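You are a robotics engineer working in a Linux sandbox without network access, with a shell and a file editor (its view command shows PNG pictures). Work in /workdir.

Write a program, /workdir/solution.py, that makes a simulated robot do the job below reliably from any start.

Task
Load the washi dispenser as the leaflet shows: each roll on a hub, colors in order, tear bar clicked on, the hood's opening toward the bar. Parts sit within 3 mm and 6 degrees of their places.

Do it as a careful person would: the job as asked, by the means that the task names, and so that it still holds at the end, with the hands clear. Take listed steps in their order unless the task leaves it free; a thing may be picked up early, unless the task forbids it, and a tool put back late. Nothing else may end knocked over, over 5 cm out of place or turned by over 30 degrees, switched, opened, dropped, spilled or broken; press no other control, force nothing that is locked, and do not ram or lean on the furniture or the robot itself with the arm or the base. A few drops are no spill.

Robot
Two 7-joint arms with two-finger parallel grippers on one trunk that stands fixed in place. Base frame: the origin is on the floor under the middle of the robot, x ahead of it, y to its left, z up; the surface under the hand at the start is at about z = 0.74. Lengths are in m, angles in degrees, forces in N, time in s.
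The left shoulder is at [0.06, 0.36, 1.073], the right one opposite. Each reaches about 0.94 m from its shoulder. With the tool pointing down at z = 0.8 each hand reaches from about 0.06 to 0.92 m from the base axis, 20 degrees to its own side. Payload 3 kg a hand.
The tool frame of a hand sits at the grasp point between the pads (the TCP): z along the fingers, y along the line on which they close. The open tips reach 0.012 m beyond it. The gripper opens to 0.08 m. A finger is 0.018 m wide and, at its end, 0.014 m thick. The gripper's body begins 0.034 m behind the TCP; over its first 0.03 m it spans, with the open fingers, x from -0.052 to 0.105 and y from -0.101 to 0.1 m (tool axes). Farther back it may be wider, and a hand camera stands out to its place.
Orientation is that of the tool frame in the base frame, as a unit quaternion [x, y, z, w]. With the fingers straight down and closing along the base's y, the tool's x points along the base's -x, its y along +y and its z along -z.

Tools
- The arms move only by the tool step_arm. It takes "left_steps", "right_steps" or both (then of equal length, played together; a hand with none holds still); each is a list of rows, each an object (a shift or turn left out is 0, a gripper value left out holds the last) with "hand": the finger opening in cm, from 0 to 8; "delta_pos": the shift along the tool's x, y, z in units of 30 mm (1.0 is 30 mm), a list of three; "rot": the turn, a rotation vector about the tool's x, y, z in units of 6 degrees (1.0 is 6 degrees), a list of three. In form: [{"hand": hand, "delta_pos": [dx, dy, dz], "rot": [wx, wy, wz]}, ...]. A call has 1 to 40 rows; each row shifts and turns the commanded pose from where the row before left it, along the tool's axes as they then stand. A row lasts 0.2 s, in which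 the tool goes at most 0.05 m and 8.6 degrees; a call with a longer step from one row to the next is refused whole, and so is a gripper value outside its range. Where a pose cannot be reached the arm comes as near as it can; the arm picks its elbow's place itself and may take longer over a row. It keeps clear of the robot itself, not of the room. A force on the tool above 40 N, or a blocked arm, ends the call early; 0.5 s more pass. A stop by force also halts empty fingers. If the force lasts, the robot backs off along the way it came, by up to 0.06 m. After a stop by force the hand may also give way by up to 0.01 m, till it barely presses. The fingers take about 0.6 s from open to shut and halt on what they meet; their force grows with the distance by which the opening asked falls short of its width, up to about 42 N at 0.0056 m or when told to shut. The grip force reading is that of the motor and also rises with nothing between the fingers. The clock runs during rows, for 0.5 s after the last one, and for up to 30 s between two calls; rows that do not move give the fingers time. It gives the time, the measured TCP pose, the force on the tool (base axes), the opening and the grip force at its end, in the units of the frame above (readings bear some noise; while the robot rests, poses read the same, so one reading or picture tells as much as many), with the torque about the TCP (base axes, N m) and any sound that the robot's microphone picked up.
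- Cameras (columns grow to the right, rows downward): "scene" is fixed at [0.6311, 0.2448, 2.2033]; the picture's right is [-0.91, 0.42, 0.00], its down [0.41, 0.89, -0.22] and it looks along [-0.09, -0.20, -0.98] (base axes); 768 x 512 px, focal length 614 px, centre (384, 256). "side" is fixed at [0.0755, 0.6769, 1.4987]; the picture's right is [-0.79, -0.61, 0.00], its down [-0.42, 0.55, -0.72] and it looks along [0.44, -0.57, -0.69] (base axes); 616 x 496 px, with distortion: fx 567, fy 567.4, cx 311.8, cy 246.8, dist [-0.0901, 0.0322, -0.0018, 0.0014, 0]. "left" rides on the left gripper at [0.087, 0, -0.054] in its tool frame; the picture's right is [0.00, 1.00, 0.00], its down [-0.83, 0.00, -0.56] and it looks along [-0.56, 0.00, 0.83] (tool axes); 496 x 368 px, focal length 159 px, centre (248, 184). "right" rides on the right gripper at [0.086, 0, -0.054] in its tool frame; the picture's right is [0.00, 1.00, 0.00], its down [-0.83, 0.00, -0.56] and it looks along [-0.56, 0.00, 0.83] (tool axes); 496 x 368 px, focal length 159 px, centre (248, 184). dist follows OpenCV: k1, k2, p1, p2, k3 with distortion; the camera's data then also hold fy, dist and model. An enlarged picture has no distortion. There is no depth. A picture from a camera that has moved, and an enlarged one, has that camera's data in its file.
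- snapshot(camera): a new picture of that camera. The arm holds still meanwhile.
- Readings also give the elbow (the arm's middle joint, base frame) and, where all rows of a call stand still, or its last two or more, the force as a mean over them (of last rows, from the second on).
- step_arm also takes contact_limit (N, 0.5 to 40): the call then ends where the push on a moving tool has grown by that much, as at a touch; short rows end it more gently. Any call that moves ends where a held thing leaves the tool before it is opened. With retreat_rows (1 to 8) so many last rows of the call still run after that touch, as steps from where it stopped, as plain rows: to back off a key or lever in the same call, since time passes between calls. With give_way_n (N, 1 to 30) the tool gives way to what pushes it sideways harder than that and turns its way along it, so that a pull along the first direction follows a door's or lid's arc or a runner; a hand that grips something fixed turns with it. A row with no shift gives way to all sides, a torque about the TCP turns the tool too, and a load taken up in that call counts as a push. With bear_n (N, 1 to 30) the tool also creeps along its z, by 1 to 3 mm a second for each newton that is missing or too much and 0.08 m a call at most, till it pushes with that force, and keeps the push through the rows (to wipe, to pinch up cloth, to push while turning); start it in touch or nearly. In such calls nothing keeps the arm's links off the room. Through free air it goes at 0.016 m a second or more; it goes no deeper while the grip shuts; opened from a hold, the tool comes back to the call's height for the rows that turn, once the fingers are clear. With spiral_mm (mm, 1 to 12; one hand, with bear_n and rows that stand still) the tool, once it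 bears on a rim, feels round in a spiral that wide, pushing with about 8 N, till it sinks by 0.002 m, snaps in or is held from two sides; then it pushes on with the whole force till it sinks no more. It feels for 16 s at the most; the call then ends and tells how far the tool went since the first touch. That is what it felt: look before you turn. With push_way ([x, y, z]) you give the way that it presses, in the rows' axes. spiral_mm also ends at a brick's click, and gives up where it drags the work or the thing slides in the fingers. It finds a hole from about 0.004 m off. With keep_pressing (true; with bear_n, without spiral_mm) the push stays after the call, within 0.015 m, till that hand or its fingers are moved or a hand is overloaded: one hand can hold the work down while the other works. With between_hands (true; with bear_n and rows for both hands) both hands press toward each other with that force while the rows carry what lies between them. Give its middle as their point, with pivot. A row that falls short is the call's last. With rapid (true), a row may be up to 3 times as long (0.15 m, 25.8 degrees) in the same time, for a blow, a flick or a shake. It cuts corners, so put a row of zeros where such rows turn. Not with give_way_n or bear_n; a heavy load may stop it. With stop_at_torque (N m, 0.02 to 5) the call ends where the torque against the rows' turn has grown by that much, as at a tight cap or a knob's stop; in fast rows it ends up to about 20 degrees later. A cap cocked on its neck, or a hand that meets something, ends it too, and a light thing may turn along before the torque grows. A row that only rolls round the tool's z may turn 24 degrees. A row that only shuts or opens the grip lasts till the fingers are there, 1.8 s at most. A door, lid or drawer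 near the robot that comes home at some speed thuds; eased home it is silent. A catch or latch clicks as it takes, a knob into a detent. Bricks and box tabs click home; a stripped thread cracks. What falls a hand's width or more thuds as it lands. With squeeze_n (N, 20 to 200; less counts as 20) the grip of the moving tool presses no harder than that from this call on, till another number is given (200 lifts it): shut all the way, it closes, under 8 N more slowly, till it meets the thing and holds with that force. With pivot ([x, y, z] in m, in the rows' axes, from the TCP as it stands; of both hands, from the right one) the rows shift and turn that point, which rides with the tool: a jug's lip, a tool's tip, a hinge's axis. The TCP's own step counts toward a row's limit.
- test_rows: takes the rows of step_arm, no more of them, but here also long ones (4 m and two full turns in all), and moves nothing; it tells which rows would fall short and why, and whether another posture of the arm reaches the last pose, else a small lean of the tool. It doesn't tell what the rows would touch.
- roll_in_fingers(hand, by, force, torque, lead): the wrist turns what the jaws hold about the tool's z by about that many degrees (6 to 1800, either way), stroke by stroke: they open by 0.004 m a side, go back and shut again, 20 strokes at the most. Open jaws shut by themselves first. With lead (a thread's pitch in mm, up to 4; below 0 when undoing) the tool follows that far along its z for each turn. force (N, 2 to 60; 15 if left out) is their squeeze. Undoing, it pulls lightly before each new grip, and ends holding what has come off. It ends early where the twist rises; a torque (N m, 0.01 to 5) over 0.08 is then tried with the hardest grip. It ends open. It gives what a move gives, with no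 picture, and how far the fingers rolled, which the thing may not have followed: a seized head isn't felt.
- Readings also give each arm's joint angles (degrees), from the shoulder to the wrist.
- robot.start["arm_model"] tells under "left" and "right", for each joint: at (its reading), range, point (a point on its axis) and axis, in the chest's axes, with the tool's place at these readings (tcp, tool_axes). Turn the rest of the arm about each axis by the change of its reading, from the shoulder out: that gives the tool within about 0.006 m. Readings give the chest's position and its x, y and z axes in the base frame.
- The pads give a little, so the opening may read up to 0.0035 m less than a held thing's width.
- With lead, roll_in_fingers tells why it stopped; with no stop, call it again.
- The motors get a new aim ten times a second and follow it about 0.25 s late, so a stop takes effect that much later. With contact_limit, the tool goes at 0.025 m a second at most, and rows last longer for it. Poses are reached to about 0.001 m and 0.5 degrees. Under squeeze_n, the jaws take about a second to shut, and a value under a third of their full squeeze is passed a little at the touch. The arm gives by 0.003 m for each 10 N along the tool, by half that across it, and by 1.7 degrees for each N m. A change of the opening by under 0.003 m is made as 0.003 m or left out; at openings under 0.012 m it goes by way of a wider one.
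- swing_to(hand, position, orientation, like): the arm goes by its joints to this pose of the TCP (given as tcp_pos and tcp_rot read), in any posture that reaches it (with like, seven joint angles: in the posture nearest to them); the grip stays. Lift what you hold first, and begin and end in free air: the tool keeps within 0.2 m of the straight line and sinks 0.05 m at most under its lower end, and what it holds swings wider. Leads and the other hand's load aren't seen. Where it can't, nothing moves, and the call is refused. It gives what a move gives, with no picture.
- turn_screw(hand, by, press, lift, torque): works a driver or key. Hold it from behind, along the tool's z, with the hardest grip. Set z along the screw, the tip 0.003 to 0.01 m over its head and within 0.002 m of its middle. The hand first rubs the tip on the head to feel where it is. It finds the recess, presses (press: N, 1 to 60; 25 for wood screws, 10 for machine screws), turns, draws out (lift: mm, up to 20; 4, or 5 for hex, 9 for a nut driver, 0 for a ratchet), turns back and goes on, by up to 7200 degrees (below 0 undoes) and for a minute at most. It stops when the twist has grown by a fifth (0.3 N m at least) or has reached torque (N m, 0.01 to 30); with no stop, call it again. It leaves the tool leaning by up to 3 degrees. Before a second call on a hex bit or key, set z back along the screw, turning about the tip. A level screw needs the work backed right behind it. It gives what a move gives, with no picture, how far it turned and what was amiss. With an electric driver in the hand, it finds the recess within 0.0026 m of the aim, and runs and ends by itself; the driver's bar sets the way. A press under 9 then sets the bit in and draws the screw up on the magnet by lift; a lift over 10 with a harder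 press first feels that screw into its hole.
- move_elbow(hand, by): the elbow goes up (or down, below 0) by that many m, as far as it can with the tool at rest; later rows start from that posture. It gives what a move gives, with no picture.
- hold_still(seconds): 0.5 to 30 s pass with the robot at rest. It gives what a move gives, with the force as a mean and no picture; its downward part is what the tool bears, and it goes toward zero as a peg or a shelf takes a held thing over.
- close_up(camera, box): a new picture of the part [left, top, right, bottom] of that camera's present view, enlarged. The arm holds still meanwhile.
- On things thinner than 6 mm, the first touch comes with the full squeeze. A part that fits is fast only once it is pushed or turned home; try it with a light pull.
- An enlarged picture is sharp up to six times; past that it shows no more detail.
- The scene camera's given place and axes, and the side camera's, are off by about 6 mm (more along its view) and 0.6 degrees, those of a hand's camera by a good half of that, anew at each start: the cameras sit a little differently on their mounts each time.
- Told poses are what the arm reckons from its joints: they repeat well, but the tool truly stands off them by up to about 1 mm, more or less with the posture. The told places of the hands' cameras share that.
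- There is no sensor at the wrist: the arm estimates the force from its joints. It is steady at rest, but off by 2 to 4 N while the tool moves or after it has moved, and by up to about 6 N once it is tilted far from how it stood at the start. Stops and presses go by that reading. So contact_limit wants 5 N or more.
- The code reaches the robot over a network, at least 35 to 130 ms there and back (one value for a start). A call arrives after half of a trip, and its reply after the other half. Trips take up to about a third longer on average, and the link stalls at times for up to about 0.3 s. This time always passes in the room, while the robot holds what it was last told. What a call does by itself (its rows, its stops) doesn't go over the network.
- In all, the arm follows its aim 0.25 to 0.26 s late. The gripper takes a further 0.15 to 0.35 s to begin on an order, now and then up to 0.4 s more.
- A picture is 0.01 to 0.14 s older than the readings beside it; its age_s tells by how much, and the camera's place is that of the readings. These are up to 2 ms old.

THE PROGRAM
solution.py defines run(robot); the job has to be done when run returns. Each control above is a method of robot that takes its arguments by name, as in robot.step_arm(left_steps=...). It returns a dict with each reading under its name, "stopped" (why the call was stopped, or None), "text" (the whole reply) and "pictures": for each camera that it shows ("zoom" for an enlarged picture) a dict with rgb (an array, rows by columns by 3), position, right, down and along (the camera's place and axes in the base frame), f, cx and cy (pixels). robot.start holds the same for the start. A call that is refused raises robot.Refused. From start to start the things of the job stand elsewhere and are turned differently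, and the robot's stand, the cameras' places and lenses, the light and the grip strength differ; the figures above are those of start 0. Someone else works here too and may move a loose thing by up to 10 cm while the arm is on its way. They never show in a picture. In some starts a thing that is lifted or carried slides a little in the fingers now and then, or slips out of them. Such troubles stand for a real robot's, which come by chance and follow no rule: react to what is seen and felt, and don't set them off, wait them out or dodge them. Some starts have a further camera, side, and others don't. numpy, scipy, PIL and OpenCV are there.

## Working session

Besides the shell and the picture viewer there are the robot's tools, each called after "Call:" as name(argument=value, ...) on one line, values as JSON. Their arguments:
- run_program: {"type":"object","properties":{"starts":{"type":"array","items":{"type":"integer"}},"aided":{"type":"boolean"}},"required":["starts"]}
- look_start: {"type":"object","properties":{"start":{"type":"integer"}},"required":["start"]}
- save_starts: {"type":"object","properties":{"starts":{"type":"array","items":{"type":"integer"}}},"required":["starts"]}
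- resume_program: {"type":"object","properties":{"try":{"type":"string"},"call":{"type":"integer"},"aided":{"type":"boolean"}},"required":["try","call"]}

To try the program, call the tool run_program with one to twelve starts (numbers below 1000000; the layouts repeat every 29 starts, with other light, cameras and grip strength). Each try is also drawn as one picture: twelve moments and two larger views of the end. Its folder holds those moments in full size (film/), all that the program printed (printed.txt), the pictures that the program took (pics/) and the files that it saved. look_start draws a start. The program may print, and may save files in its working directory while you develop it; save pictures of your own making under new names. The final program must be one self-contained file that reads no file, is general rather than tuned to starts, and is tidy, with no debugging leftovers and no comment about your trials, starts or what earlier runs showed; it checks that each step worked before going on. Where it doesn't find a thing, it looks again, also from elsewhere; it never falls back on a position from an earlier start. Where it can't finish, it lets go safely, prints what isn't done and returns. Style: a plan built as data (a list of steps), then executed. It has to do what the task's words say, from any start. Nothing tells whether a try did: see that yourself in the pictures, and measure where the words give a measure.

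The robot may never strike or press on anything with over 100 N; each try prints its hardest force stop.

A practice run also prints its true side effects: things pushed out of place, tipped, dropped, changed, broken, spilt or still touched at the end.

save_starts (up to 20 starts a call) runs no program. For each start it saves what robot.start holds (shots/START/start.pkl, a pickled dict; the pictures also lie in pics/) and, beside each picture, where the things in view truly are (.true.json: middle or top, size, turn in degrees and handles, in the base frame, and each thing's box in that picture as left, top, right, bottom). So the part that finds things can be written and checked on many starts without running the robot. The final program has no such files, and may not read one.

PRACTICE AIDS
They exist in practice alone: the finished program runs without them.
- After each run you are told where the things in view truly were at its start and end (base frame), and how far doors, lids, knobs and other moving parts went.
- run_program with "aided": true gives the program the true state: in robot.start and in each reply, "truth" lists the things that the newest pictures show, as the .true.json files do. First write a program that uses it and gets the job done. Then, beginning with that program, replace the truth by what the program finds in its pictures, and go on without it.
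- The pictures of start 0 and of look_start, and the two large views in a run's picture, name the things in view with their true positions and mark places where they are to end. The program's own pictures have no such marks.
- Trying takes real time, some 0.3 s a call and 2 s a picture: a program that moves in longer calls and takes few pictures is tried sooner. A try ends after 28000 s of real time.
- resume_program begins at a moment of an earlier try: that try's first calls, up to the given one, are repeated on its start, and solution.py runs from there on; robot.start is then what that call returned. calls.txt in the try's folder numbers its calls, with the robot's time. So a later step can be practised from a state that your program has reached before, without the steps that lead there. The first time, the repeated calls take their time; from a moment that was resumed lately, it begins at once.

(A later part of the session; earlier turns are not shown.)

```bash
cd /workdir; cat src/a_geometry* src/b_shapes* src/c_vision*
```

```text
"""Loads the washi dispenser as its leaflet shows.

Every part is found by fitting the edges of its known shape to the pictures of the two hand
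cameras. Each roll gets its hub while it lies flat, is passed to the other hand to stand it
on edge, and is lowered into its bay; the tear bar and the hood follow.
Poses are 4 x 4 matrices in the robot's base frame, in metres; shapes are given in millimetres.
"""
import collections
import contextlib
import copy
import dataclasses
import functools
import itertools

import cv2
import numpy as np
from numpy.lib.stride_tricks import sliding_window_view
from scipy.ndimage import median_filter
from scipy.optimize import linear_sum_assignment
from scipy.spatial import ConvexHull
from scipy.spatial.transform import Rotation

MM = 0.001
TABLE_Z = 0.74
BOARD_Z = TABLE_Z + 9 * MM
UP = np.array([0.0, 0.0, 1.0])


class Trouble(Exception):
    """An action did not work out; the step is tried again after a new look."""


# ---------------------------------------------------------------- poses

def shift(x=0.0, y=0.0, z=0.0):
    pose = np.eye(4)
    pose[:3, 3] = x, y, z
    return pose


def spin(vector):
    """The turn by a rotation vector in radians."""
    pose = np.eye(4)
    pose[:3, :3] = Rotation.from_rotvec(vector).as_matrix()
    return pose


def turn(axis, degrees):
    return spin(np.radians(degrees) * np.eye(3)['xyz'.index(axis)])


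def turns(axis, *degrees):
    return np.array([turn(axis, a) for a in degrees])


def inverse(pose):
    return np.linalg.inv(pose)


def apply(pose, points):
    """Points carried by one pose, or by each pose of a stack."""
    points = np.asarray(points, float)
    origin = pose[..., :3, 3] if points.ndim == 1 else pose[..., None, :3, 3]
    return points @ np.swapaxes(pose[..., :3, :3], -1, -2) + origin


def unit(vectors):
    return vectors / np.maximum(np.linalg.norm(vectors, axis=-1, keepdims=True), 1e-12)


def wrap(degrees):
    return (degrees + 180) % 360 - 180


def ramp(values, low, high):
    return np.clip((values - low) / (high - low), 0, 1)


def angle(a, b):
    return np.degrees(np.arccos(np.clip(np.sum(unit(a) * unit(b), axis=-1), -1, 1)))


def swing(a, b):
    """The shortest turn that takes direction a to direction b."""
    return spin(unit(np.cross(a, b)) * np.radians(angle(a, b)))


def apart(a, b):
    """Distance and angle between two poses."""
    turned = Rotation.from_matrix(a[:3, :3].T @ b[:3, :3]).magnitude()
    return np.linalg.norm(a[:3, 3] - b[:3, 3]), np.degrees(turned)


def moved(pose, change):
    """The pose shifted, and turned about its own origin, by six numbers in base axes."""
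    result = spin(change[3:]) @ pose
    result[:3, 3] = pose[:3, 3] + change[:3]
    return result


def change_between(pose, goal):
    turned = Rotation.from_matrix(goal[:3, :3] @ pose[:3, :3].T).as_rotvec()
    return np.concatenate([goal[:3, 3] - pose[:3, 3], turned])


def heading(pose):
    return np.degrees(np.arctan2(pose[1, 0], pose[0, 0]))


def tilt(poses):
    return angle(poses[..., :3, 2], UP)


def on_board(pose):
    return shift(*pose[:2, 3], BOARD_Z) @ turn('z', heading(pose))


def raised(pose, height):
    return shift(z=height) @ pose


FINGERS_DOWN = turn('y', 180)


def tool_at(position, yaw=0.0, pitch=0.0):
    """Fingers down with the camera looking along yaw; a pitch above zero lifts the camera."""
    return shift(*position) @ turn('z', yaw) @ turn('y', pitch) @ FINGERS_DOWN


# ---------------------------------------------------------------- shapes

def box(xs, ys, zs):
    return np.array(list(itertools.product(xs, ys, zs)), float)


def both(value):
    return -value, value


def ring(radius, z, x=0.0, y=0.0, sides=40):
    a = np.linspace(0, 2 * np.pi, sides + 1)
    return np.column_stack([x + radius * np.cos(a), y + radius * np.sin(a), np.full_like(a, z)])


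def lathe(*profile, **place):
    """Corners of a turned solid, from (radius, z) pairs."""
    return np.vstack([ring(radius, z, **place)[1:] for radius, z in profile])


def frame(xs, ys, z):
    return box(xs, ys, [z])[[0, 1, 3, 2, 0]]


def edges_of(corners):
    """The edges of a convex solid: both ends and the normals of the two faces that meet there."""
    hull = ConvexHull(corners)
    for i, (triangle, neighbours) in enumerate(zip(hull.simplices, hull.neighbors)):
        for k, j in enumerate(neighbours):
            first, second = hull.equations[i, :3], hull.equations[j, :3]
            if j > i and first @ second < 0.9999:
                yield (*corners[np.delete(triangle, k)], first, second)


class Solids:
    """A union of convex solids, kept as the planes of their faces and as probes along their edges."""

    def __init__(self, solids):
        faces = [np.unique(ConvexHull(corners * MM).equations.round(6), axis=0) for corners in solids]
        self.starts = np.cumsum([0] + [len(planes) for planes in faces[:-1]])
        self.normals, self.offsets = np.vstack(faces)[:, :3], np.vstack(faces)[:, 3]
        self.corners = np.vstack(solids) * MM
        self.probes = np.vstack([self.corners] + [np.linspace(a, b, 2 + int(np.linalg.norm(b - a) / 7))[1:-1] * MM
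                                                  for corners in solids for a, b, _, _ in edges_of(corners)])
        self.low, self.high = self.corners.min(axis=0), self.corners.max(axis=0)
        self.middle = (self.low + self.high) / 2
        self.radius = np.linalg.norm(self.corners - self.middle, axis=1).max()

    def distance(self, points):
        """A lower bound of each point's distance; below zero inside."""
        return np.maximum.reduceat(points @ self.normals.T + self.offsets, self.starts, axis=-1).min(axis=-1)

    def gap(self, other, placed):
        """The distance to other solids that are placed so in the frame of these."""
        rough = np.linalg.norm(apply(placed, other.middle) - self.middle) - self.radius - other.radius
        if rough > 0.035:
            return rough
        return min(self.distance(apply(placed, other.probes)).min(),
                   other.distance(apply(inverse(placed), self.probes)).min())

    def hide(self, points, eye):
        """Tells which points a solid hides from the eye."""
        hidden, ways, way = np.zeros(len(points), bool), unit(points - eye), self.middle - eye
        near = np.linalg.norm(np.cross(ways, way), axis=1) < self.radius
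        at_point = points[near] @ self.normals.T + self.offsets + 0.15 * MM
        at_eye = self.normals @ eye + self.offsets + 0.15 * MM
        rate = at_eye - at_point
        crossing = -at_point / np.where(rate == 0, 1e-12, rate)
        enters = np.maximum.reduceat(np.where(rate < 0, crossing, 0), self.starts, axis=-1)
        leaves = np.minimum.reduceat(np.where(rate >= 0, crossing, 2), self.starts, axis=-1)
        hidden[near] = ((enters < leaves) & (leaves < 1)).any(axis=-1)
        return hidden


class Shape:
    """What a thing looks like (points along its edges) and the room it takes (its bulk)."""

    def __init__(self, solids, marks=(), bulk=None, step=2.5, turned=False):
        self.turned = turned
        self.solids = Solids(solids)
        self.bulk = Solids(bulk or solids)
        self.middle, self.radius = self.bulk.middle, self.bulk.radius
        edges = [edge for corners in solids for edge in edges_of(corners)]
        edges += [(a, b, np.zeros(3), np.zeros(3)) for line in marks for a, b in zip(line, line[1:])]
        samples, due = [], 0.0
        for a, b, first, second in edges:
            due += min(np.linalg.norm(np.subtract(b, a)) / step, 30)
            count, due = int(due), due % 1
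            samples += [[np.add(a, np.subtract(b, a) * (i + 0.5) / count) * MM,
                         unit(np.subtract(b, a, dtype=float)), first, second] for i in range(count)]
        samples = np.array(samples)
        points, _, first, second = np.swapaxes(samples, 0, 1)
        inside = [self.solids.distance(points + 0.1 * MM * way) < -0.01 * MM
                  for way in (first + second, first - second, second - first)]
        seam = ~inside[0] & (inside[1] | inside[2]) & (np.sum(first * second, axis=1) < 0.5)
        self.points, self.tangents, self.first, self.second = np.swapaxes(samples[~seam], 0, 1)
        self.sharp = np.sum(self.first * self.second, axis=1) < 0.7

    def surroundings(self, pose, margin):
        """The corners of a box that leaves this margin around the shape."""
        return apply(pose, box(*zip(self.bulk.low - margin, self.bulk.high + margin)))

    def outline(self, eye):
        """The edge points that can be seen from a place in the shape's own frame."""
        facing = [np.sum((eye - self.points) * normals, axis=1) >= 0 for normals in (self.first, self.second)]
        index = np.flatnonzero(np.where(self.sharp, facing[0] | facing[1], facing[0] != facing[1]))
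        return index[~self.solids.hide(self.points[index], eye)]


BAY_PITCH, AXLE_Y, AXLE_Z, BAY_COUNT = 32.55, 8.2, 39.5, 5
PEG_X, RAIL_Y, RAIL_Z, PLATE_Z = 72.1, -37.0, 25.5, 11.0
BAYS = [shift((i - BAY_COUNT // 2) * BAY_PITCH * MM, AXLE_Y * MM, AXLE_Z * MM) @ turn('y', 90) @ turn('z', 180)
        for i in range(BAY_COUNT)]
TAPE = lathe((23.05, -8.05), (23.05, 8.05))


@functools.lru_cache(maxsize=None)
def base_shape(*filled_bays):
    """Origin under the plate's middle, x along the row of bays, the tear bar's rail toward -y."""
    plate = box(both(96.9), both(45), (0, PLATE_Z))
    rail = box(both(81.9), np.add(RAIL_Y, both(5.8)), (PLATE_Z, RAIL_Z))
    horn = [(3.5, PLATE_Z), (18.0, PLATE_Z), (13.15, 44.8), (11.05, 48.8), (6.0, 48.8), (3.5, 44.8)]
    slot = np.add(AXLE_Y, both(3.5))
    posts = []
    for x in (np.arange(BAY_COUNT + 1) - BAY_COUNT / 2) * BAY_PITCH:
        xs = np.add(x, both(5.33))
        posts += [np.vstack([box(xs, [AXLE_Y + side * y], [z]) for y, z in horn]) for side in both(1)]
        posts += [box(xs, slot, (PLATE_Z, 36.5)), box(np.add(x, both(0.95)), slot, (36.5, 45.7))]
    lugs = [box((side * 79.5, side * 86.7), np.add(AXLE_Y, both(26.1)), (PLATE_Z, 18.6)) for side in both(1)]
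    pegs = [lathe((2.5, RAIL_Z), (2.5, 31.7), (1.4, 33.7), x=x, y=RAIL_Y, sides=12) for x in both(PEG_X)]
    rolls = [apply(BAYS[i], TAPE * MM) / MM for i in filled_bays]
    return Shape([plate, rail] + posts + lugs + pegs + rolls, bulk=[plate, rail, np.vstack(posts)] + pegs, step=3.0)


def hub_solids(lift=0.0):
    """Origin in the hub's middle, z along its axle toward the flange."""
    profiles = [[(17.55, 8.5), (17.55, 10.05)], [(13.4, -8), (14.57, -6.4), (14.57, 8.5)],
                [(5.1, -10), (5.1, -8)], [(2.3, -14.5), (3, -13.7), (3, 13.7), (2.3, 14.5)]]
    return [lathe(*profile) + [0, 0, lift] for profile in profiles]


def roll_shape(hub_lift=None):
    """A roll about its middle, bare or with a hub whose middle lies that far above its own."""
    bulk = [lathe((23.5, -8), (23.5, 8), sides=12)]
    marks = [ring(radius, z) for radius in (14.9, 16.5) for z in both(8.05)]
    if hub_lift is None:
        return Shape([TAPE], marks, bulk, step=1.5, turned=True)
    return Shape([TAPE] + hub_solids(hub_lift), marks, bulk + [HUB_BULK + [0, 0, hub_lift]], step=1.5, turned=True)


def bar_shape():
    """Origin under the bar's middle, x along it."""
    body = box(both(82), both(6), (0, 9))
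    ridge = np.vstack([box(both(66.2), both(3), [9]), box(both(66.2), [0], [12.3])])
    return Shape([body, ridge], [ring(2.95, z, x, sides=16) for x in both(PEG_X) for z in (0, 9)], step=0.6)


HOOD_X, HOOD_Y, HOOD_Z = 90.5, 30.0, 57.0


def hood_shape():
    """Origin under the hood's middle, x along it, the opening toward -y. Its far edges show too faintly to count."""
    return Shape([box(both(HOOD_X), both(HOOD_Y), (0, HOOD_Z)), box(both(21.4), both(5.9), (HOOD_Z, 72.5))], step=1.5)


BOARD_X, BOARD_Y = 380.0, 150.0


def board_shape():
    """Origin in the middle of the board's top, x toward the robot's right, with its nests and rests."""
    slab = box(both(BOARD_X), both(BOARD_Y), (-9, 0))
    nests = [box(np.add(x, both(15)), np.add(y, both(15)), (0, 9))
             for x, y in ((164, -96), (240, -96), (316, -96), (202, -26), (278, -26))]
    rests = [box(np.add(x, both(4.5)), np.add(80, both(20.5)), (0, 8)) for x in (201, 291)]
    return Shape([slab] + nests + rests, [frame(both(375), both(145), 0)], nests + rests, step=8.0)


def leaflet_shape():
    """Origin in the middle of the sheet's foot, x to the right, y up the sheet, z toward the reader."""
    sheet = box(both(210), (0, 297), (-1, 0))
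    marks = [frame(both(200), (8, 269), 0), frame(both(200), (94.5, 181.5), 0)[1:], box([0], (8, 269), [0]),
             frame((26.5, 174), (11.5, 79.5), 0)] + [box([x], (94.5, 269), [0]) for x in both(100)]
    stand = np.vstack([sheet, box(both(210), [100], [-175])])
    return Shape([sheet], marks, [stand], step=6.0)


@functools.lru_cache(maxsize=None)
def finger_solids(opening_mm):
    """Both fingers in the tool frame."""
    inner = opening_mm / 2
    sections = ((9, 14, 12), (9, 14.5, -5), (10.5, 25, -21), (10.5, 26, -34))
    return Solids([np.vstack([box(both(x), (side * inner, side * (inner + y)), [z]) for x, y, z in pair])
                   for side in both(1) for pair in (sections[:2], sections[1:])])


def palm_solids():
    """The rest of the gripper in the tool frame: its body, cable box, camera and wrist."""
    body, cable_box = box(both(23), both(103), (-34, -100)), box((-52, -20), both(16), (-45, -80))
    camera = np.vstack([box([x], both(23), [z]) for x, z in ((95, -47), (108, -68), (80, -95), (20, -100), (20, -75))])
    return Solids([body, cable_box, camera, lathe((46, -105), (55, -230), sides=12)])


PALM = palm_solids()
HUB_BULK = lathe((2.3, -14.5), (14.6, -7), (17.6, 8.5), (17.6, 10), (2.3, 14.5), sides=12)
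HUB = Shape(hub_solids(), bulk=[HUB_BULK], step=1.5, turned=True)
ROLL, ROLL_ON_HUB, ROLL_WITH_HUB_UP = roll_shape(), roll_shape(-0.5), roll_shape(6.5)
BASE, BAR, HOOD, BOARD, LEAFLET = base_shape(), bar_shape(), hood_shape(), board_shape(), leaflet_shape()


# ---------------------------------------------------------------- fitting shapes to pictures

DIRECTIONS, PIXEL_NOISE = 8, 2.5
# Per point: pixels off its edge, their growth with its shift, how well it agrees; then the share that agrees.
Match = collections.namedtuple('Match', 'misfit slope agrees share')
Fit = collections.namedtuple('Fit', 'pose share evidence')


def gradients(image, blur):
    smooth = cv2.GaussianBlur(np.float32(image), (0, 0), blur)
    return [cv2.Sobel(smooth, cv2.CV_32F, 1 - axis, axis, scale=1 / 8) for axis in (0, 1)]


def noise_floor(gx, gy):
    """The gradient at which an edge begins to stand out of the grain."""
    return max(2.5 * np.median(np.sqrt(np.sum(gx * gx + gy * gy, axis=-1))), 1.5)


def sample(image, pixels):
    x, y = np.float32(pixels[..., 0] - 0.5), np.float32(pixels[..., 1] - 0.5)
    return cv2.remap(image, x, y, cv2.INTER_LINEAR, borderMode=cv2.BORDER_REPLICATE)


class View:
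    """A picture with the pose of its camera and the (solids, pose) pairs that may stand in its way."""

    def __init__(self, picture, correction, hands=()):
        self.rgb = np.float32(picture['rgb'][..., :3])
        self.size = np.array(self.rgb.shape[1::-1], float)
        self.focal, self.centre = picture['f'], np.array([picture['cx'], picture['cy']])
        told = shift(*picture['position'])
        axes = np.transpose([picture['right'], picture['down'], picture['along']])
        told[:3, :3] = Rotation.from_matrix(axes).as_matrix()
        self.pose = told @ correction
        self.eye = self.pose[:3, 3]
        self.hands = self.blockers = list(hands)
        self.gx, self.gy = gradients(self.rgb, 0.8)
        self.floor = noise_floor(self.gx, self.gy)

    def behind(self, blockers):
        """The same view with these things, besides the hands, standing in its way."""
        view = copy.copy(self)
        view.blockers = self.hands + blockers
        return view

    def project(self, points):
        local = apply(inverse(self.pose), points)
        return self.centre + self.focal * local[..., :2] / np.maximum(local[..., 2:], 1e-3)

    def sees(self, points):
        pixels = self.project(points)
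        seen = np.all((pixels > 3) & (pixels < self.size - 3), axis=-1)
        for solids, pose in self.blockers:
            back = inverse(pose)
            seen &= ~solids.hide(apply(back, points), apply(back, self.eye))
        return seen

    def colours(self, points):
        return sample(self.rgb, self.project(points)[None])[0]

    def edges_near(self, points, tangents, reach):
        """For points of a model: the nearest like edge in the picture, its normal and its strength."""
        pixels = self.project(points)
        along = unit(self.project(points + 1e-4 * tangents) - pixels)
        normals = along @ [[0, 1], [-1, 0]]
        spread = np.clip(reach * self.focal / np.linalg.norm(points - self.eye, axis=1), 1.5, 16)[:, None]
        widest = int(1.5 * spread.max()) + 1
        steps = np.arange(-widest, widest + 1)
        probes = pixels[:, None] + steps[:, None] * normals[:, None]
        gx, gy = sample(self.gx, probes), sample(self.gy, probes)
        across, aslant = (np.linalg.norm(gx * way[:, :1, None] + gy * way[:, 1:, None], axis=-1)
                          for way in (np.float32(normals), np.float32(along)))
        before, here, after = across[:, :-2], across[:, 1:-1], across[:, 2:]
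        strength = here ** 2 / (here ** 2 + 6 * aslant[:, 1:-1] ** 2 + self.floor ** 2)
        strength *= (here >= before) & (here > after)
        offsets = steps[1:-1] + np.clip(0.5 * (before - after) / np.minimum(before - 2 * here + after, -1e-6), -1, 1)
        best = np.argmax(strength * here ** 0.25 * np.exp(-0.5 * (offsets / spread) ** 2), axis=1)
        rows = np.arange(len(points))
        return pixels + offsets[rows, best, None] * normals, normals, strength[rows, best]

    def match(self, points, tangents, reach):
        """How the points of a model lie to the edges in the picture."""
        if len(points) == 0:
            return Match(np.zeros(0), np.zeros((0, 3)), np.zeros(0), 0.0)
        found, normals, strength = self.edges_near(points, tangents, reach)
        misfit = np.sum((self.project(points) - found) * normals, axis=1)
        local = apply(inverse(self.pose), points)
        depth = np.maximum(local[:, 2:], 1e-3)
        slope = np.column_stack([normals, -np.sum(normals * local[:, :2] / depth, axis=1)]) * self.focal / depth
        allowed = np.maximum(0.5 * reach * np.linalg.norm(slope, axis=1), 0.7)
        agrees = strength / (1 + (misfit / allowed) ** 2) ** 2
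        # Taken over both directions of the picture, so that a single straight edge counts for little.
        agreeing, possible = (normals.T * agrees) @ normals, normals.T @ normals + np.eye(2)
        share = np.sqrt(abs(np.linalg.det(agreeing)) / np.linalg.det(possible))
        return Match(misfit, slope @ self.pose[:3, :3].T, agrees, share)


class Chart:
    """A square of a picture as if seen from straight above, true for things at its centre's height."""

    def __init__(self, view, centre, half, cell):
        self.view, self.centre, self.cell = view, np.array(centre, float), cell
        self.count = int(half / cell)
        size = 2 * self.count + 1
        fine = (np.stack(np.meshgrid(*[np.arange(2 * size)] * 2), axis=-1) - 0.5) / 2
        self.rgb = cv2.resize(sample(view.rgb, view.project(self.places(fine))), (size, size),
                              interpolation=cv2.INTER_AREA)
        self.points = self.places(np.stack(np.meshgrid(*[np.arange(size)] * 2), axis=-1))
        pixels = view.project(self.points)
        self.shown = np.all((pixels > 2) & (pixels < view.size - 2), axis=-1)

    def places(self, cells):
        flat = (cells - self.count) * self.cell
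        return self.centre + np.concatenate([flat, 0 * flat[..., :1]], axis=-1)

    def cells(self, points):
        eye = self.view.eye
        stretch = (self.centre[2] - eye[2]) / np.minimum(points[..., 2:] - eye[2], -1e-3)
        return (eye + (points - eye) * stretch - self.centre)[..., :2] / self.cell + self.count

    def edge_maps(self):
        """For each direction, how near and how clear an edge of that direction is."""
        gx, gy = gradients(self.rgb, 0.6)
        floor = noise_floor(gx[self.shown], gy[self.shown]) if self.shown.any() else 1
        maps = []
        for a in np.arange(DIRECTIONS) * np.pi / DIRECTIONS:
            along, across = (np.sum((gx * np.cos(b) + gy * np.sin(b)) ** 2, axis=-1) for b in (a, a + np.pi / 2))
            strength = np.float32(across / (across + 6 * along + 4 * floor ** 2) * self.shown)
            maps.append(cv2.GaussianBlur(strength, (0, 0), 0.8))
        return np.array(maps)

    def votes(self, windows, shape, pose):
        """How well the shape's edges match the chart's, for each shift of the pose over its level."""
        index = shape.outline(apply(inverse(pose), self.view.eye))
        total, span = len(index), windows.shape[-1] // 2
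        index = index[np.linspace(0, total - 1, min(total, 200)).astype(int)]
        points = apply(pose, shape.points[index])
        cells = self.cells(points)
        way = self.cells(points + 1e-4 * shape.tangents[index] @ pose[:3, :3].T) - cells
        direction = np.round(np.arctan2(way[:, 1], way[:, 0]) / np.pi * DIRECTIONS).astype(int) % DIRECTIONS
        x, y = np.clip(np.round(cells).astype(int) - span, 0, windows.shape[1] - 1).T
        return windows[direction, y, x].sum(axis=0) * np.sqrt(total) / max(len(index), 1)


def slide(shape, views, guesses, reach, count):
    """Slides each guessed pose over its level, by up to the reach; gives the best matches."""
    cell = max(np.clip(shape.radius / 90, 0.6 * MM, 4 * MM), reach / 70)
    middles = apply(np.array(guesses), shape.middle)
    centre, span = middles.mean(axis=0), int(reach / cell)
    half = reach + 1.4 * shape.radius + np.abs(middles - centre).max() + 5 * cell
    charts = [Chart(view, centre, half, cell) for view in views]
    windows = [sliding_window_view(chart.edge_maps(), (2 * span + 1,) * 2, axis=(1, 2)) for chart in charts]
    matches = []
    for pose in guesses:
        votes = sum(chart.votes(window, shape, pose) for chart, window in zip(charts, windows))
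        row, column = np.unravel_index(np.argmax(votes), votes.shape)
        matches.append((votes[row, column], shift((column - span) * cell, (row - span) * cell) @ pose))
    return [pose for _, pose in sorted(matches, key=lambda match: -match[0])[:count]]


def stiffness(millimetres, degrees, axes=np.eye(4)):
    """The weight of a belief about a pose, from how far it may be off along and about the given axes."""
    spread = np.concatenate([np.broadcast_to(millimetres, 3) * MM, np.radians(np.broadcast_to(degrees, 3))])
    turned = np.kron(np.eye(2), axes[:3, :3])
    return turned @ np.diag(spread ** -2.0) @ turned.T


FLAT, LOOSE = stiffness((50, 50, 0.3), (0.1, 0.1, 20)), stiffness((30, 30, 5), 8)


def refine(shape, views, pose, belief, reach=2 * MM):
    """Draws a pose onto the edges in the views."""
    start = pose
    for width in np.concatenate([np.geomspace(reach, 0.8 * MM, 7), [0.8 * MM] * 3]):
        normal, pull, found, count = belief.copy(), belief @ change_between(pose, start), 0, 0
        for view in views:
            index = shape.outline(apply(inverse(pose), view.eye))
            index = index[view.sees(apply(pose, shape.points[index]))]
            points = apply(pose, shape.points[index])
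            match = view.match(points, shape.tangents[index] @ pose[:3, :3].T, width)
            jacobian = np.hstack([match.slope, np.cross(points - pose[:3, 3], match.slope)])
            weighted = jacobian.T * match.agrees / PIXEL_NOISE ** 2
            normal += weighted @ jacobian
            pull -= weighted @ match.misfit
            found, count = found + match.share * len(points), count + len(points)
        pose = moved(pose, 1.3 * np.linalg.solve(normal, pull))
    return Fit(pose, found / max(count, 60), found - 0.13 * count)


def strongest(fits):
    return max(fits, key=lambda fit: fit.evidence)


def likelier(expected, other):
    """The fit near the expected pose, unless another is clearly better."""
    return other if other.share > 1.3 * expected.share else expected


def best_fit(shape, views, guesses, reach, belief=LOOSE, tries=4):
    """The best pose of a shape within reach of the guessed ones."""
    return strongest(refine(shape, views, pose, belief, max(2 * MM, shape.radius / 35))
                     for pose in slide(shape, views, guesses, reach, tries))


def search(shape, views, pose, millimetres, degrees, axes=None):
    """The best pose within so much of a rough one (degrees about its own or other axes): widely, then closely."""
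    axes = pose if axes is None else axes
    draws = np.random.default_rng(0).uniform(-1, 1, (120, 4))
    belief, fits, around = stiffness(millimetres, np.multiply(degrees, 0.6), axes), [], pose
    for scale in (1.0, 0.4):
        middle = shift(*apply(around, shape.middle))
        vectors = scale * np.radians(degrees) * draws[:, 1:] @ axes[:3, :3].T
        guesses = [raised(middle @ spin(vector) @ inverse(middle) @ around, scale * millimetres * MM * height)
                   for height, vector in zip(draws[:, 0], vectors)]
        fits.append(best_fit(shape, views, [around] + guesses, (3 + scale * millimetres) * MM, belief))
        around = fits[0].pose
    fit = strongest(fits)
    if shape.turned:
        fit.pose[:3, :3] = (swing(pose[:3, 2], fit.pose[:3, 2]) @ pose)[:3, :3]
    return fit


def calibrate(sightings):
    """How a camera sits on its mount, from (camera pose, seen pose) pairs of one thing lying on the board."""
    flat = on_board(sightings[0][1])
    normal, pull, weight = np.zeros((12, 12)), np.zeros(12), stiffness(0.3, 0.15)
    normal[:6, :6], normal[6:, 6:] = FLAT, stiffness((2.5, 2.5, 4), 0.3)
    for camera, seen in sightings:
        jacobian = np.hstack([np.eye(6), -np.kron(np.eye(2), camera[:3, :3])])
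        jacobian[:3, 9:] = -np.cross(camera[:3, :3].T, seen[:3, 3] - camera[:3, 3]).T
        normal += jacobian.T @ weight @ jacobian
        pull += jacobian.T @ weight @ change_between(flat, seen)
    change = np.linalg.solve(normal, pull)
    return moved(np.eye(4), change[6:]), moved(flat, change[:6])


# ---------------------------------------------------------------- colours

def table_colour(chart):
    """The colour of the table, which is the bright part of the chart."""
    colours = chart.rgb[chart.shown]
    light = colours.sum(axis=1)
    return np.median(colours[light >= np.percentile(light, 60)], axis=0)


def mintness(rgb):
    red, green, blue = np.moveaxis(rgb, -1, 0)
    return ramp((green - red) / (green + 0.2), 0.05, 0.2) * ramp(green / (blue + 0.05), 0.7, 0.85)


def vividness(rgb):
    return cv2.dilate(ramp(np.ptp(rgb, axis=-1), 0.38, 0.6), np.ones((5, 5)))


def whiteness(rgb):
    return ramp(rgb.min(axis=-1), 0.4, 0.8) * (0.4 + 0.6 * ramp(rgb[..., 2] - 0.5 * rgb[..., 0], 0.5, 0.7))


def oddness(rgb):
    """How much a spot that isn't wood differs from what lies around it, both ways."""
    gaps = [np.linalg.norm(rgb - median_filter(rgb, size), axis=-1) for size in ((55, 1, 1), (1, 55, 1))]
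    return ramp(np.minimum(*gaps), 0.04, 0.25) * ramp(rgb[..., 2] / (rgb[..., 0] + 0.01), 0.75, 0.9)


def hue(colours):
    """The hue, in degrees, of the more vivid half of these colours."""
    vivid = np.ptp(colours, axis=1)
    red, green, blue = np.median(colours[vivid >= np.median(vivid)], axis=0)
    return np.degrees(np.arctan2(np.sqrt(3) * (green - blue), 2 * red - green - blue))


def spots(chart, likeness, allowed, length, width, count):
    """Where a patch of this size stands out most in a likeness map: (strength, place) each."""
    headings = np.arange(0, 180, 5 if length > 2 * width else 180)
    reach = int((length + width + 24) * MM / chart.cell / 2)
    x, y = np.meshgrid(*[np.arange(-reach, reach + 1) * chart.cell / MM] * 2)
    responses = []
    for a in np.radians(headings):
        beyond = np.maximum(np.abs(x * np.cos(a) + y * np.sin(a)) - length / 2,
                            np.abs(y * np.cos(a) - x * np.sin(a)) - width / 2)
        inner, outer = beyond < 0, (beyond > 3) & (beyond < 11)
        responses.append(cv2.filter2D(np.float32(likeness), -1, inner / inner.sum() - 0.7 * outer / outer.sum()))
    strength, found = np.max(responses, axis=0) * allowed, []
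    for _ in range(count):
        cell = np.unravel_index(np.argmax(strength), strength.shape)
        found.append((strength[cell], chart.points[cell]))
        strength = strength * (np.linalg.norm(chart.points - chart.points[cell], axis=-1) > 0.028)
    return found


def holes_show(views, pose):
    """How clearly the tear bar's dark holes show on the face that this pose has on top."""
    z = 9 if pose[2, 2] > 0 else 0
    contrasts = []
    for view, x in itertools.product(views, both(PEG_X)):
        def brightness(radius, dx, dy):
            return np.median(view.colours(apply(pose, ring(radius, z, x + dx, dy, sides=8) * MM)))

        if view.sees(apply(pose, ring(5, z, x, sides=4) * MM)).all():
            contrasts.append(max(1 - brightness(1, dx, dy) / max(brightness(4.4, dx, dy), 1)
                                 for dx, dy in itertools.product(range(-3, 4), range(-1, 2))))
    return np.median(contrasts) if contrasts else 0


def hem_shows(view, pose, side):
    """How clearly the hood's long wall on this side shows a lower edge."""
    points = apply(pose, box(np.linspace(-68, 68, 60), [side * HOOD_Y], [0]) * MM)
    points = points[view.sees(points)]
    agrees = view.match(points, np.tile(pose[:3, 0], (len(points), 1)), 2.5 * MM).agrees
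    return agrees.mean() if len(agrees) > 20 else np.nan
```

```bash
cd /workdir; cat src/d_arm* src/e_parts* src/f_bench*
```

```text
# ---------------------------------------------------------------- arms

UPPER_ARM, FOREARM, FOREARM_BEND = 0.3266, 0.3928, np.radians(12.1)
WRIST_OFFSET, WRIST_TO_TCP = 0.088, 0.2104
TWIST_RANGE = (-209, 119)
ROW_SHIFT, ROW_TURN, MAX_ROWS = 0.03, 6.0, 40


class Arm:
    """One arm with its gripper and camera. Moves start from the measured pose."""

    def __init__(self, robot, side):
        self.robot, self.side = robot, side
        self.sign = 1 if side == 'left' else -1
        self.shoulder = np.add(robot.start['arm_model'][side]['point'][1], robot.start['chest position'])
        self.load = self.grasp = None
        self.sounds = []
        self.read(robot.start)
        self.lens = View(robot.start['pictures'][side], np.eye(4))
        self.mount = inverse(self.pose) @ self.lens.pose
        self.correction, self.calibrated = np.eye(4), False
        self.rest = tool_at([0.55, self.sign * 0.6, TABLE_Z + 0.31])

    def read(self, reply):
        self.pose = shift(*reply[self.side + '_tcp_pos'])
        self.pose[:3, :3] = Rotation.from_quat(reply[self.side + '_tcp_rot']).as_matrix()
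        self.width = reply[self.side + '_width']
        self.joints = reply[self.side + '_joint angles']
        self.stopped = reply.get('stopped')
        self.sounds += [line for line in reply.get('text', '').splitlines() if line.startswith('heard')]
        if self.load:
            self.load.pose = self.pose @ inverse(self.grasp)

    def posture(self, poses):
        """With the elbow up: the reach to spare, the bend of the wrist and its last joint's angle."""
        x, y, z = (poses[..., :3, i] for i in range(3))
        knuckle = poses[..., :3, 3] - WRIST_TO_TCP * z
        forearm = knuckle - self.shoulder
        for _ in range(5):
            out = unit(forearm - np.sum(forearm * z, axis=-1, keepdims=True) * z)
            line = knuckle - WRIST_OFFSET * out - self.shoulder
            length = np.linalg.norm(line, axis=-1)
            cosine = (FOREARM ** 2 + length ** 2 - UPPER_ARM ** 2) / (2 * FOREARM * length)
            slope = np.arcsin(line[..., 2] / length) - np.arccos(np.clip(cosine, -1, 1)) - FOREARM_BEND
            forearm = unit(line * [1, 1, 0]) * np.cos(slope)[..., None] + UP * np.sin(slope)[..., None]
        twist = self.sign * np.degrees(np.arctan2(-np.sum(out * y, axis=-1), -np.sum(out * x, axis=-1)))
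        middle = np.mean(TWIST_RANGE)
        return UPPER_ARM + FOREARM - length, angle(forearm, z), middle + wrap(twist - middle)

    def strain(self, poses):
        """The cost of holding the tool at these poses; infinite where they are out of reach."""
        spare, bend, twist = self.posture(poses)
        slack = np.minimum(twist - TWIST_RANGE[0], TWIST_RANGE[1] - twist)
        cost = (np.clip(1 - spare / 0.05, 0, None) ** 2 * 4 + np.clip(1 - slack / 40, 0, None) ** 2 * 3
                + np.clip(1 - bend / 30, 0, None) ** 2 * 6)
        return np.where((spare > 0.003) & (slack > 6) & (bend > 8), cost, np.inf)

    def _angles(self, pose, twist=None):
        """A pose's yaw, wound the way that keeps the last joint within its range, and its lean after that."""
        yaw = heading(swing(pose[:3, 2], -UP) @ pose @ FINGERS_DOWN)
        lean = turn('z', -yaw) @ pose @ FINGERS_DOWN
        twist = self.posture(pose)[2] if twist is None else twist
        line = pose[:3, 3] - self.shoulder
        expected = self.sign * twist + np.degrees(np.arctan2(line[1], line[0]))
        return Rotation.from_matrix(lean[:3, :3]).as_rotvec(), expected + wrap(yaw - expected)

    def poses_along(self, path, step, swivel):
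        poses = [self.pose]
        lean, yaw = self._angles(self.pose, self.joints[6])
        for goal in path:
            start = poses[-1]
            goal_lean, goal_yaw = self._angles(goal)
            distance, turned = apart(start, goal)
            if distance < 0.15 and turned < 20:
                goal_yaw = yaw + wrap(goal_yaw - yaw)
            turned = np.hypot(goal_yaw - yaw, np.degrees(np.linalg.norm(goal_lean - lean))) * 1.1
            count = int(np.ceil(max(distance / step, turned / swivel, 1)))
            for t in np.arange(1, count + 1) / count:
                poses.append(shift(*(start[:3, 3] + t * (goal[:3, 3] - start[:3, 3])))
                             @ turn('z', yaw + t * (goal_yaw - yaw)) @ spin(lean + t * (goal_lean - lean)) @ FINGERS_DOWN)
            lean, yaw = goal_lean, goal_yaw
        return np.array(poses)

    def rows(self, path, step, swivel):
        poses = self.poses_along(path, step, swivel)
        return [{'delta_pos': (change[:3, 3] / ROW_SHIFT).tolist(),
                 'rot': (Rotation.from_matrix(change[:3, :3]).as_rotvec(degrees=True) / ROW_TURN).tolist()}
                for change in inverse(poses[:-1]) @ poses[1:]]

    def can_follow(self, path):
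        try:
            reply = self.robot.test_rows(**{self.side + '_steps': self.rows(path, 0.2, 30)[:MAX_ROWS]})
        except self.robot.Refused:
            return False
        return 'every row is in reach' in reply['text']

    def send(self, rows, **options):
        for first in range(0, len(rows), MAX_ROWS):
            self.read(self.robot.step_arm(**{self.side + '_steps': rows[first:first + MAX_ROWS]}, **options))
            if self.stopped:
                break

    def move(self, *path, opening=None):
        """Goes along the path through free air, more gently with a load."""
        rows = self.rows(path, 0.03 if self.load else 0.045, 8.0)
        if opening is not None:
            rows[0]['hand'] = 100 * opening
        self.send(rows)
        distance, turned = apart(self.pose, path[-1])
        if self.stopped or distance > 0.02 or turned > 5:
            raise Trouble(f'the {self.side} arm did not get where it was sent ({self.stopped})')

    def wound(self):
        """The shoulder's first and third joints can wind against each other until one is at its end."""
        return abs(self.joints[2]) > 40

    def unwind(self):
        """Swings back into the usual posture. At the place of rest that hardly moves the hand."""
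        line = self.pose[:3, 3] - self.shoulder
        usual = [-self.sign * np.degrees(np.arctan2(line[1], line[0])), 0, 0, 120, 0, 60, self.posture(self.pose)[2]]
        self.read(self.robot.swing_to(hand=self.side, position=self.pose[:3, 3].tolist(), like=np.array(usual).tolist(),
                                      orientation=Rotation.from_matrix(self.pose[:3, :3]).as_quat().tolist()))

    def settle(self, goal, within=0.4 * MM):
        """Closes in on a pose nearby."""
        for _ in range(3):
            distance, turned = apart(self.pose, goal)
            if distance > within or turned > 0.35:
                self.move(goal)

    def feel(self, goal, force=8.0, step=0.005):
        """Goes slowly toward the goal until it touches something; tells how far short it ended."""
        self.send(self.rows([goal], step, 3.0), contact_limit=force)
        return apart(self.pose, goal)[0]

    def grip(self, opening, force=200):
        self.send([{'hand': 100 * opening}], squeeze_n=force)
        return self.width

    def parked(self):
        return apart(self.pose, self.rest)[0] < 0.02

    def hand(self):
        return [(finger_solids(round(self.width / MM)), self.pose), (PALM, self.pose)]

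    def look(self, points, other):
        """A view from the hand camera, enlarged to show these points (if any); the other hand may be in it."""
        size = self.lens.size
        seen = np.array([[0, 0], size])
        if points is not None:
            camera = self.pose @ self.mount @ self.correction
            seen = np.clip(self.lens.project(apply(self.lens.pose @ inverse(camera), points)), 0, size)
        half = size / 2 * np.clip(np.max(np.ptp(seen, axis=0) / size), 1 / 6, 1)
        middle = np.clip((seen.min(axis=0) + seen.max(axis=0)) / 2, half, size - half)
        reply = self.robot.close_up(camera=self.side, box=np.concatenate([middle - half, middle + half]).tolist())
        return View(reply['pictures']['zoom'], self.correction, self.hand() + other.hand())


# ---------------------------------------------------------------- the parts

def grasp_at(z, pitch=0.0, x=0.0):
    """The tool in a part's frame when the pads hold it at this place (mm), just above their tips."""
    return tool_at([x * MM, 0, z * MM], 0, pitch) @ shift(z=-6.5 * MM)


def grasp_above(z, pitch=0.0, x=0.0):
    """The grasp whose lowest finger corner stays at this height (mm)."""
    return grasp_at(z + 5.5 * np.cos(np.radians(pitch)) + 9 * abs(np.sin(np.radians(pitch))), pitch, x)


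def either_way(*degrees):
    return sorted({sign * value for value in degrees for sign in both(1)})


def lying(height, tilt_degrees, count):
    """Poses at this height (mm) over the table with this tilt, in so many headings."""
    return list(shift(z=TABLE_Z + height * MM) @ turns('z', *np.arange(count) * 360 / count) @ turn('x', tilt_degrees))


def tumbled(heights, tilts):
    """Poses of a round part at all these heights and tilts."""
    return [pose for height in heights for degrees in tilts
            for pose in lying(height, degrees, max(round(24 * np.sin(np.radians(degrees))), 1))]


def bar_rolled(degrees):
    return shift(z=4.5 * MM) @ turn('x', degrees) @ shift(z=-4.5 * MM)


@dataclasses.dataclass(eq=False)
class Kind:
    """How a sort of part is found and held."""
    shape: Shape
    likeness: object            # what makes it stand out from above ...
    patch: tuple                # ... as a patch of this length, width and height over the table (mm)
    guesses: list               # the ways it usually lies
    doubt: tuple                # how far a first fit may be turned off, about the part's axes (degrees)
    least_share: float          # the share of its edges that a right fit finds ...
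    sure_share: float           # ... and that a wrong one does not
    spins: object = ()          # the turns that leave it as it was
    grasps: list = ()
    opening: float = 0.0
    widths: tuple = ()          # the range of openings with the part between the pads
    squeeze: float = 40.0
    rests: list = ()            # how it may be set down, with the cost of each way
    after_a_fall: list = ()     # further ways it may lie


ANY_SPIN = turns('z', *range(0, 360, 6))
ROLL_FROM_ABOVE = grasp_above(1)
ROLL_ON_EDGE = tool_at([0, 0, -10 * MM], 180, -90) @ shift(z=-4 * MM)
BAR_FROM_ABOVE = grasp_above(3.5)
BAR_BY_ITS_FACES = [bar_rolled(degrees) @ grasp_above(2.5, 0, x)
                    for degrees in (-90, 90, 180) for x in either_way(15, 30, 45, 60)]

BASES = Kind(BASE, mintness, (190, 90, 30), lying(5, 0, 72) + lying(13, 0, 72), (2, 2, 3), 0.27, 0.33)
ROLLS = Kind(
    ROLL, vividness, (50, 50, 22), lying(17, 0, 1) + lying(17, 17, 8) + lying(32, 90, 16), (10, 10, 1), 0.45, 0.7,
    ANY_SPIN, [grasp_above(-5, pitch) for pitch in either_way(0, 15, 30, 45, 60, 75)], 0.056, (0.041, 0.048), 30,
    [(turn('y', a), abs(a) / 8) for a in either_way(0, 30)], tumbled((18, 32, 47, 62), (0, 20, 38, 56, 73, 90)))
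HUBS = Kind(
    HUB, oddness, (30, 30, 25), tumbled((15, 23.5, 30), (0, 31, 55, 79, 105, 130, 163)), (25, 25, 1), 0.43, 0.56,
    ANY_SPIN,
    [grasp_at(9.25, pitch) for pitch in either_way(0, 15, 30, 45, 56)]
    + [grasp_at(5, pitch) for pitch in either_way(70, 85, 100, 115)]
    + [grasp_at(-3, pitch) for pitch in either_way(90, 105, 120, 140, 160)], 0.044, (0.025, 0.037), 25,
    [(turn('y', a), abs(a) / 15) for a in either_way(31, 79, 110)],
    tumbled((42, 56, 70), (0, 31, 55, 79, 105, 130, 163)))
BARS = Kind(
    BAR, whiteness, (164, 12, 20), lying(12, 0, 90)[:45] + [pose @ bar_rolled(90) for pose in lying(14, 0, 90)],
    (8, 7, 3), 0.28, 0.36, turns('z', 0, 180),
    [grasp_above(3, pitch, x) for pitch in either_way(0, 15, 30) for x in either_way(0, 30, 55)], 0.023, (0.008, 0.0145), 42,
    [(bar_rolled(a), abs(a) / 15) for a in either_way(0, 90)])
HOODS = Kind(
    HOOD, mintness, (42, 16, 75), lying(7, 0, 72)[:36], (9, 9, 4), 0.22, 0.3, turns('z', 0),
    [turn('z', yaw) @ grasp_above(59.5, pitch) for yaw in (0, 180) for pitch in either_way(0, 15, 30)],
    0.025, (0.008, 0.0145), 42, [(np.eye(4), 0)])


@dataclasses.dataclass(eq=False)
class Part:
    name: str
    kind: Kind
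    seat: object = None         # its place in the frame of the dispenser's base
    pose: object = None         # None while it isn't found
    shape: Shape = None
    hue: float = 0.0            # of a roll: the colour that its bay asks for
    seen_hue: float = 0.0
    mounted: bool = False
    set_downs: tuple = ()       # where it has been laid down

    def __post_init__(self):
        self.shape = self.kind.shape

    def middle(self):
        return apply(self.pose, self.shape.middle)


# ---------------------------------------------------------------- the bench, and moving over it

HOVER = 0.055
Choice = collections.namedtuple('Choice', 'cost part arm grasp spin')


def hover(tools, height=HOVER):
    """Poses that far above these, along a way on which the open fingers pass what lies between them."""
    closing = tools[..., :3, 1]
    result = np.array(tools)
    result[..., :3, 3] += height * unit(UP - closing[..., 2:] * closing)
    return result


def lightest(costs, surcharge):
    """The least sum of a known cost and a surcharge that is dear to work out: (sum, index)."""
    best = np.inf, None
    for i in np.argsort(costs):
        if costs[i] >= best[0]:
            break
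        total = costs[i] + surcharge(i)
        if total < best[0]:
            best = total, i
    return best


def gap_to(obstacles, solids, pose):
    back = inverse(pose)
    return min((solids.gap(other, back @ place) for other, place in obstacles), default=1.0)


class Bench:
    """What is known of the things on the table, and where a hand can go among them."""

    def __init__(self, robot):
        self.arms = [Arm(robot, 'left'), Arm(robot, 'right')]
        self.board = self.leaflet = None
        self.base = Part('base', BASES)
        self.rolls = [Part(f'roll {number}', ROLLS, bay) for number, bay in enumerate(BAYS, 1)]
        self.hubs = [Part('hub', HUBS) for _ in BAYS]
        self.bar = Part('tear bar', BARS, shift(0, RAIL_Y * MM, RAIL_Z * MM))
        self.hood = Part('hood', HOODS, shift(0, AXLE_Y * MM, PLATE_Z * MM))
        self.parts = [self.base, *self.rolls, self.hood, self.bar, *self.hubs]
        self.surveys, self.up_to_date = 0, False
        self.mishaps = []

    def other(self, arm):
        return self.arms[1 - self.arms.index(arm)]

    def loads(self):
        return [arm.load for arm in self.arms if arm.load]

    def place_base(self, pose):
        self.base.pose = on_board(pose)
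        for part in self.parts:
            if part.mounted:
                part.pose = self.base.pose @ part.seat

    def things(self, but):
        fixtures = [(BOARD, self.board), (LEAFLET, self.leaflet)]
        return [(shape, pose) for shape, pose in fixtures + [(p.shape, p.pose) for p in self.parts if p not in but]
                if pose is not None]

    def obstacles(self, *but):
        return [(shape.bulk, pose) for shape, pose in self.things(but)]

    def focus(self, view, *subjects):
        """The view with everything but the subjects, and the clear hood, standing in its way."""
        things = self.things([*subjects, self.hood])
        return view.behind([(shape.solids, pose) for shape, pose in things if shape is not BOARD])

    def look(self, arm, points, *subjects):
        return self.focus(arm.look(points, self.other(arm)), *subjects)

    def margin_on_board(self, points):
        """How far inside the board's outline these points lie."""
        local = apply(inverse(self.board), points)
        return np.minimum(BOARD_X * MM - np.abs(local[..., 0]), BOARD_Y * MM - np.abs(local[..., 1]))

    def height(self, points):
        """The height of these points over the board or the table."""
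        return points[..., 2] - np.where(self.margin_on_board(points) > -2 * MM, BOARD_Z, TABLE_Z)

    def sunk(self, part):
        """How far a part seems to lie below what it rests on, as it does when an arm's told pose is off."""
        corners = apply(part.pose, part.shape.solids.corners)
        floor = np.where(self.margin_on_board(corners) > 3 * MM, BOARD_Z, TABLE_Z)
        return np.clip((floor - corners[:, 2]).max(), 0, 5 * MM)

    def effort(self, arm, tools, opening):
        """The cost of coming down to these tool poses, as far as it doesn't depend on things nearby."""
        lean, slant = angle(tools[:, :3, 2], -UP), 90 - angle(tools[:, :3, 1], UP)
        costs = np.maximum(arm.strain(tools), arm.strain(hover(tools))) + (lean / 30) ** 2 + (slant / 9) ** 2
        for solids, least in ((finger_solids(round(opening / MM)), 1.2 * MM), (PALM, 6 * MM)):
            costs[self.height(apply(tools, solids.corners)).min(axis=-1) < least] = np.inf
        return np.where(lean < 62, costs + self.ill_luck(tools), np.inf)

    def ill_luck(self, tools):
        """A surcharge on poses like those at which something has gone wrong."""
        costs = np.zeros(len(tools))
        for mishap in self.mishaps:
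            near = np.linalg.norm(tools[:, :3, 3] - mishap[:3, 3], axis=-1) < 0.08
            turned = Rotation.from_matrix(mishap[:3, :3].T @ tools[:, :3, :3]).magnitude()
            costs += 3 * near * np.exp(-(turned / 0.4) ** 2)
        return costs

    @staticmethod
    def crowding(tool, opening, obstacles):
        """The cost of how near the hand comes to other things; infinite where it could touch them."""
        cost = 0
        for solids, least, ample in ((finger_solids(round(opening / MM)), 1.5, 8), (PALM, 5, 20)):
            gap = gap_to(obstacles, solids, tool) / MM
            if gap < least:
                return np.inf
            cost += 4 * ramp(gap, ample, least) ** 2
        return cost

    def easiest(self, arm, tools, opening, obstacles, costs=0.0):
        """Of these tool poses, the one that is best to go to: (cost, index)."""
        return lightest(costs + self.effort(arm, tools, opening), lambda i: self.crowding(tools[i], opening, obstacles))

    def choose(self, parts, arms, grasps, sequel, near=None):
        """The best way to take one of the parts, counting the cost of what is to follow; None if there is none."""
        choices = []
        for arm, grasp in itertools.product(arms, grasps):
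            follow_up = None
            for part in parts:
                tools = raised(part.pose, self.sunk(part)) @ part.kind.spins @ grasp
                costs = 0.0 if near is None else angle(tools[:, :3, 0], near[:3, 0]) / 15
                cost, i = self.easiest(arm, tools, part.kind.opening, self.obstacles(part), costs)
                if i is not None:
                    follow_up = sequel(arm, grasp) if follow_up is None else follow_up
                    choices.append(Choice(cost + follow_up, part, arm, grasp, part.kind.spins[i]))
        return min((choice for choice in choices if choice.cost < np.inf), key=lambda choice: choice.cost, default=None)

    def free_spots(self, *but):
        """Places on the board with room around them, best where both arms reach: (points, costs)."""
        points = apply(self.board, box(np.arange(-340, 341, 20), np.arange(-110, 111, 20), [4]) * MM)
        room = self.margin_on_board(points) + 0.01
        for solids, pose in self.obstacles(*but):
            room = np.minimum(room, solids.distance(apply(inverse(pose), points)))
        costs = np.where(room > 0.028, 5 * ramp(room, 0.075, 0.028) ** 2, np.inf)
        for arm in self.arms:
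            costs += np.minimum(arm.strain(np.array([tool_at(point + 0.05 * UP) for point in points])), 8)
        best = np.argsort(costs)[:24]
        return points[best], costs[best]

    def routes(self, arm, goal):
        for height in TABLE_Z + np.array([0.13, 0.19, 0.27]):
            up, over = (raised(pose, max(height - pose[2, 3], 0)) for pose in (arm.pose, goal))
            yield [up, over, goal]
            middle = (up[:3, 3] + over[:3, 3]) / 2
            for yaw in heading(goal @ FINGERS_DOWN), 0:
                yield [up, tool_at([min(middle[0], 0.5), middle[1], max(middle[2], height)], yaw), over, goal]

    def travel(self, arm, goal, opening=None, then=(), alone=True):
        """Takes a hand to the goal over everything on the table, with the other arm out of the way."""
        if alone:
            self.park(self.other(arm))
        obstacles = self.obstacles(arm.load) + self.other(arm).hand()
        bodies = [(finger_solids(round(max(opening or 0, arm.width) / MM)), np.eye(4)), (PALM, np.eye(4))]
        bodies += [(arm.load.shape.bulk, inverse(arm.grasp))] if arm.load else []

        def gap(tool):
            return min(gap_to(obstacles, solids, tool @ place) for solids, place in bodies)

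        needed = min(0.015, gap(arm.pose) - 2 * MM, gap(goal) - 2 * MM)
        routes = [(path, arm.poses_along(path, 0.02, 8.0)) for path in self.routes(arm, goal)]
        for path, poses in sorted(routes, key=lambda route: np.sum(arm.strain(route[1]) > 6)):
            if all(gap(pose) >= needed for pose in poses) and arm.can_follow([*path, *then]):
                return arm.move(*path, opening=opening)
        if arm.wound() and goal is not arm.rest and not arm.parked():
            self.park(arm)
            return self.travel(arm, goal, opening, then, alone)
        self.mishaps.append(goal)
        raise Trouble(f'the {arm.side} arm has no way to its goal')

    def park(self, arm):
        if not arm.parked():
            self.travel(arm, arm.rest, alone=False)
        if arm.wound():
            arm.unwind()

    def go_and_see(self, arm, target, yaw):
        """Brings a hand camera to where it looks down on the target, as nearly along this yaw as it can."""
        options = box(range(-90, 91, 15), either_way(0, 12, 24), either_way(0, 15))
        views = np.array([tool_at(target, yaw + turned, pitch) @ turn('x', roll) for turned, pitch, roll in options])
        distances = np.array([0.11, 0.15, 0.2])
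        tools = np.concatenate([views @ shift(0.02, 0, -distance) for distance in distances])
        costs = np.add.outer(distances / 0.04, (options[:, 0] / 25) ** 2).ravel()
        costs[apply(tools, finger_solids(80).corners)[..., 2].min(axis=-1) < BOARD_Z + 0.09] = np.inf
        _, i = self.easiest(arm, tools, 0.08, self.obstacles(), costs)
        if i is None:
            raise Trouble(f'the {arm.side} arm has no place to look from')
        self.travel(arm, tools[i], 0.08)
```

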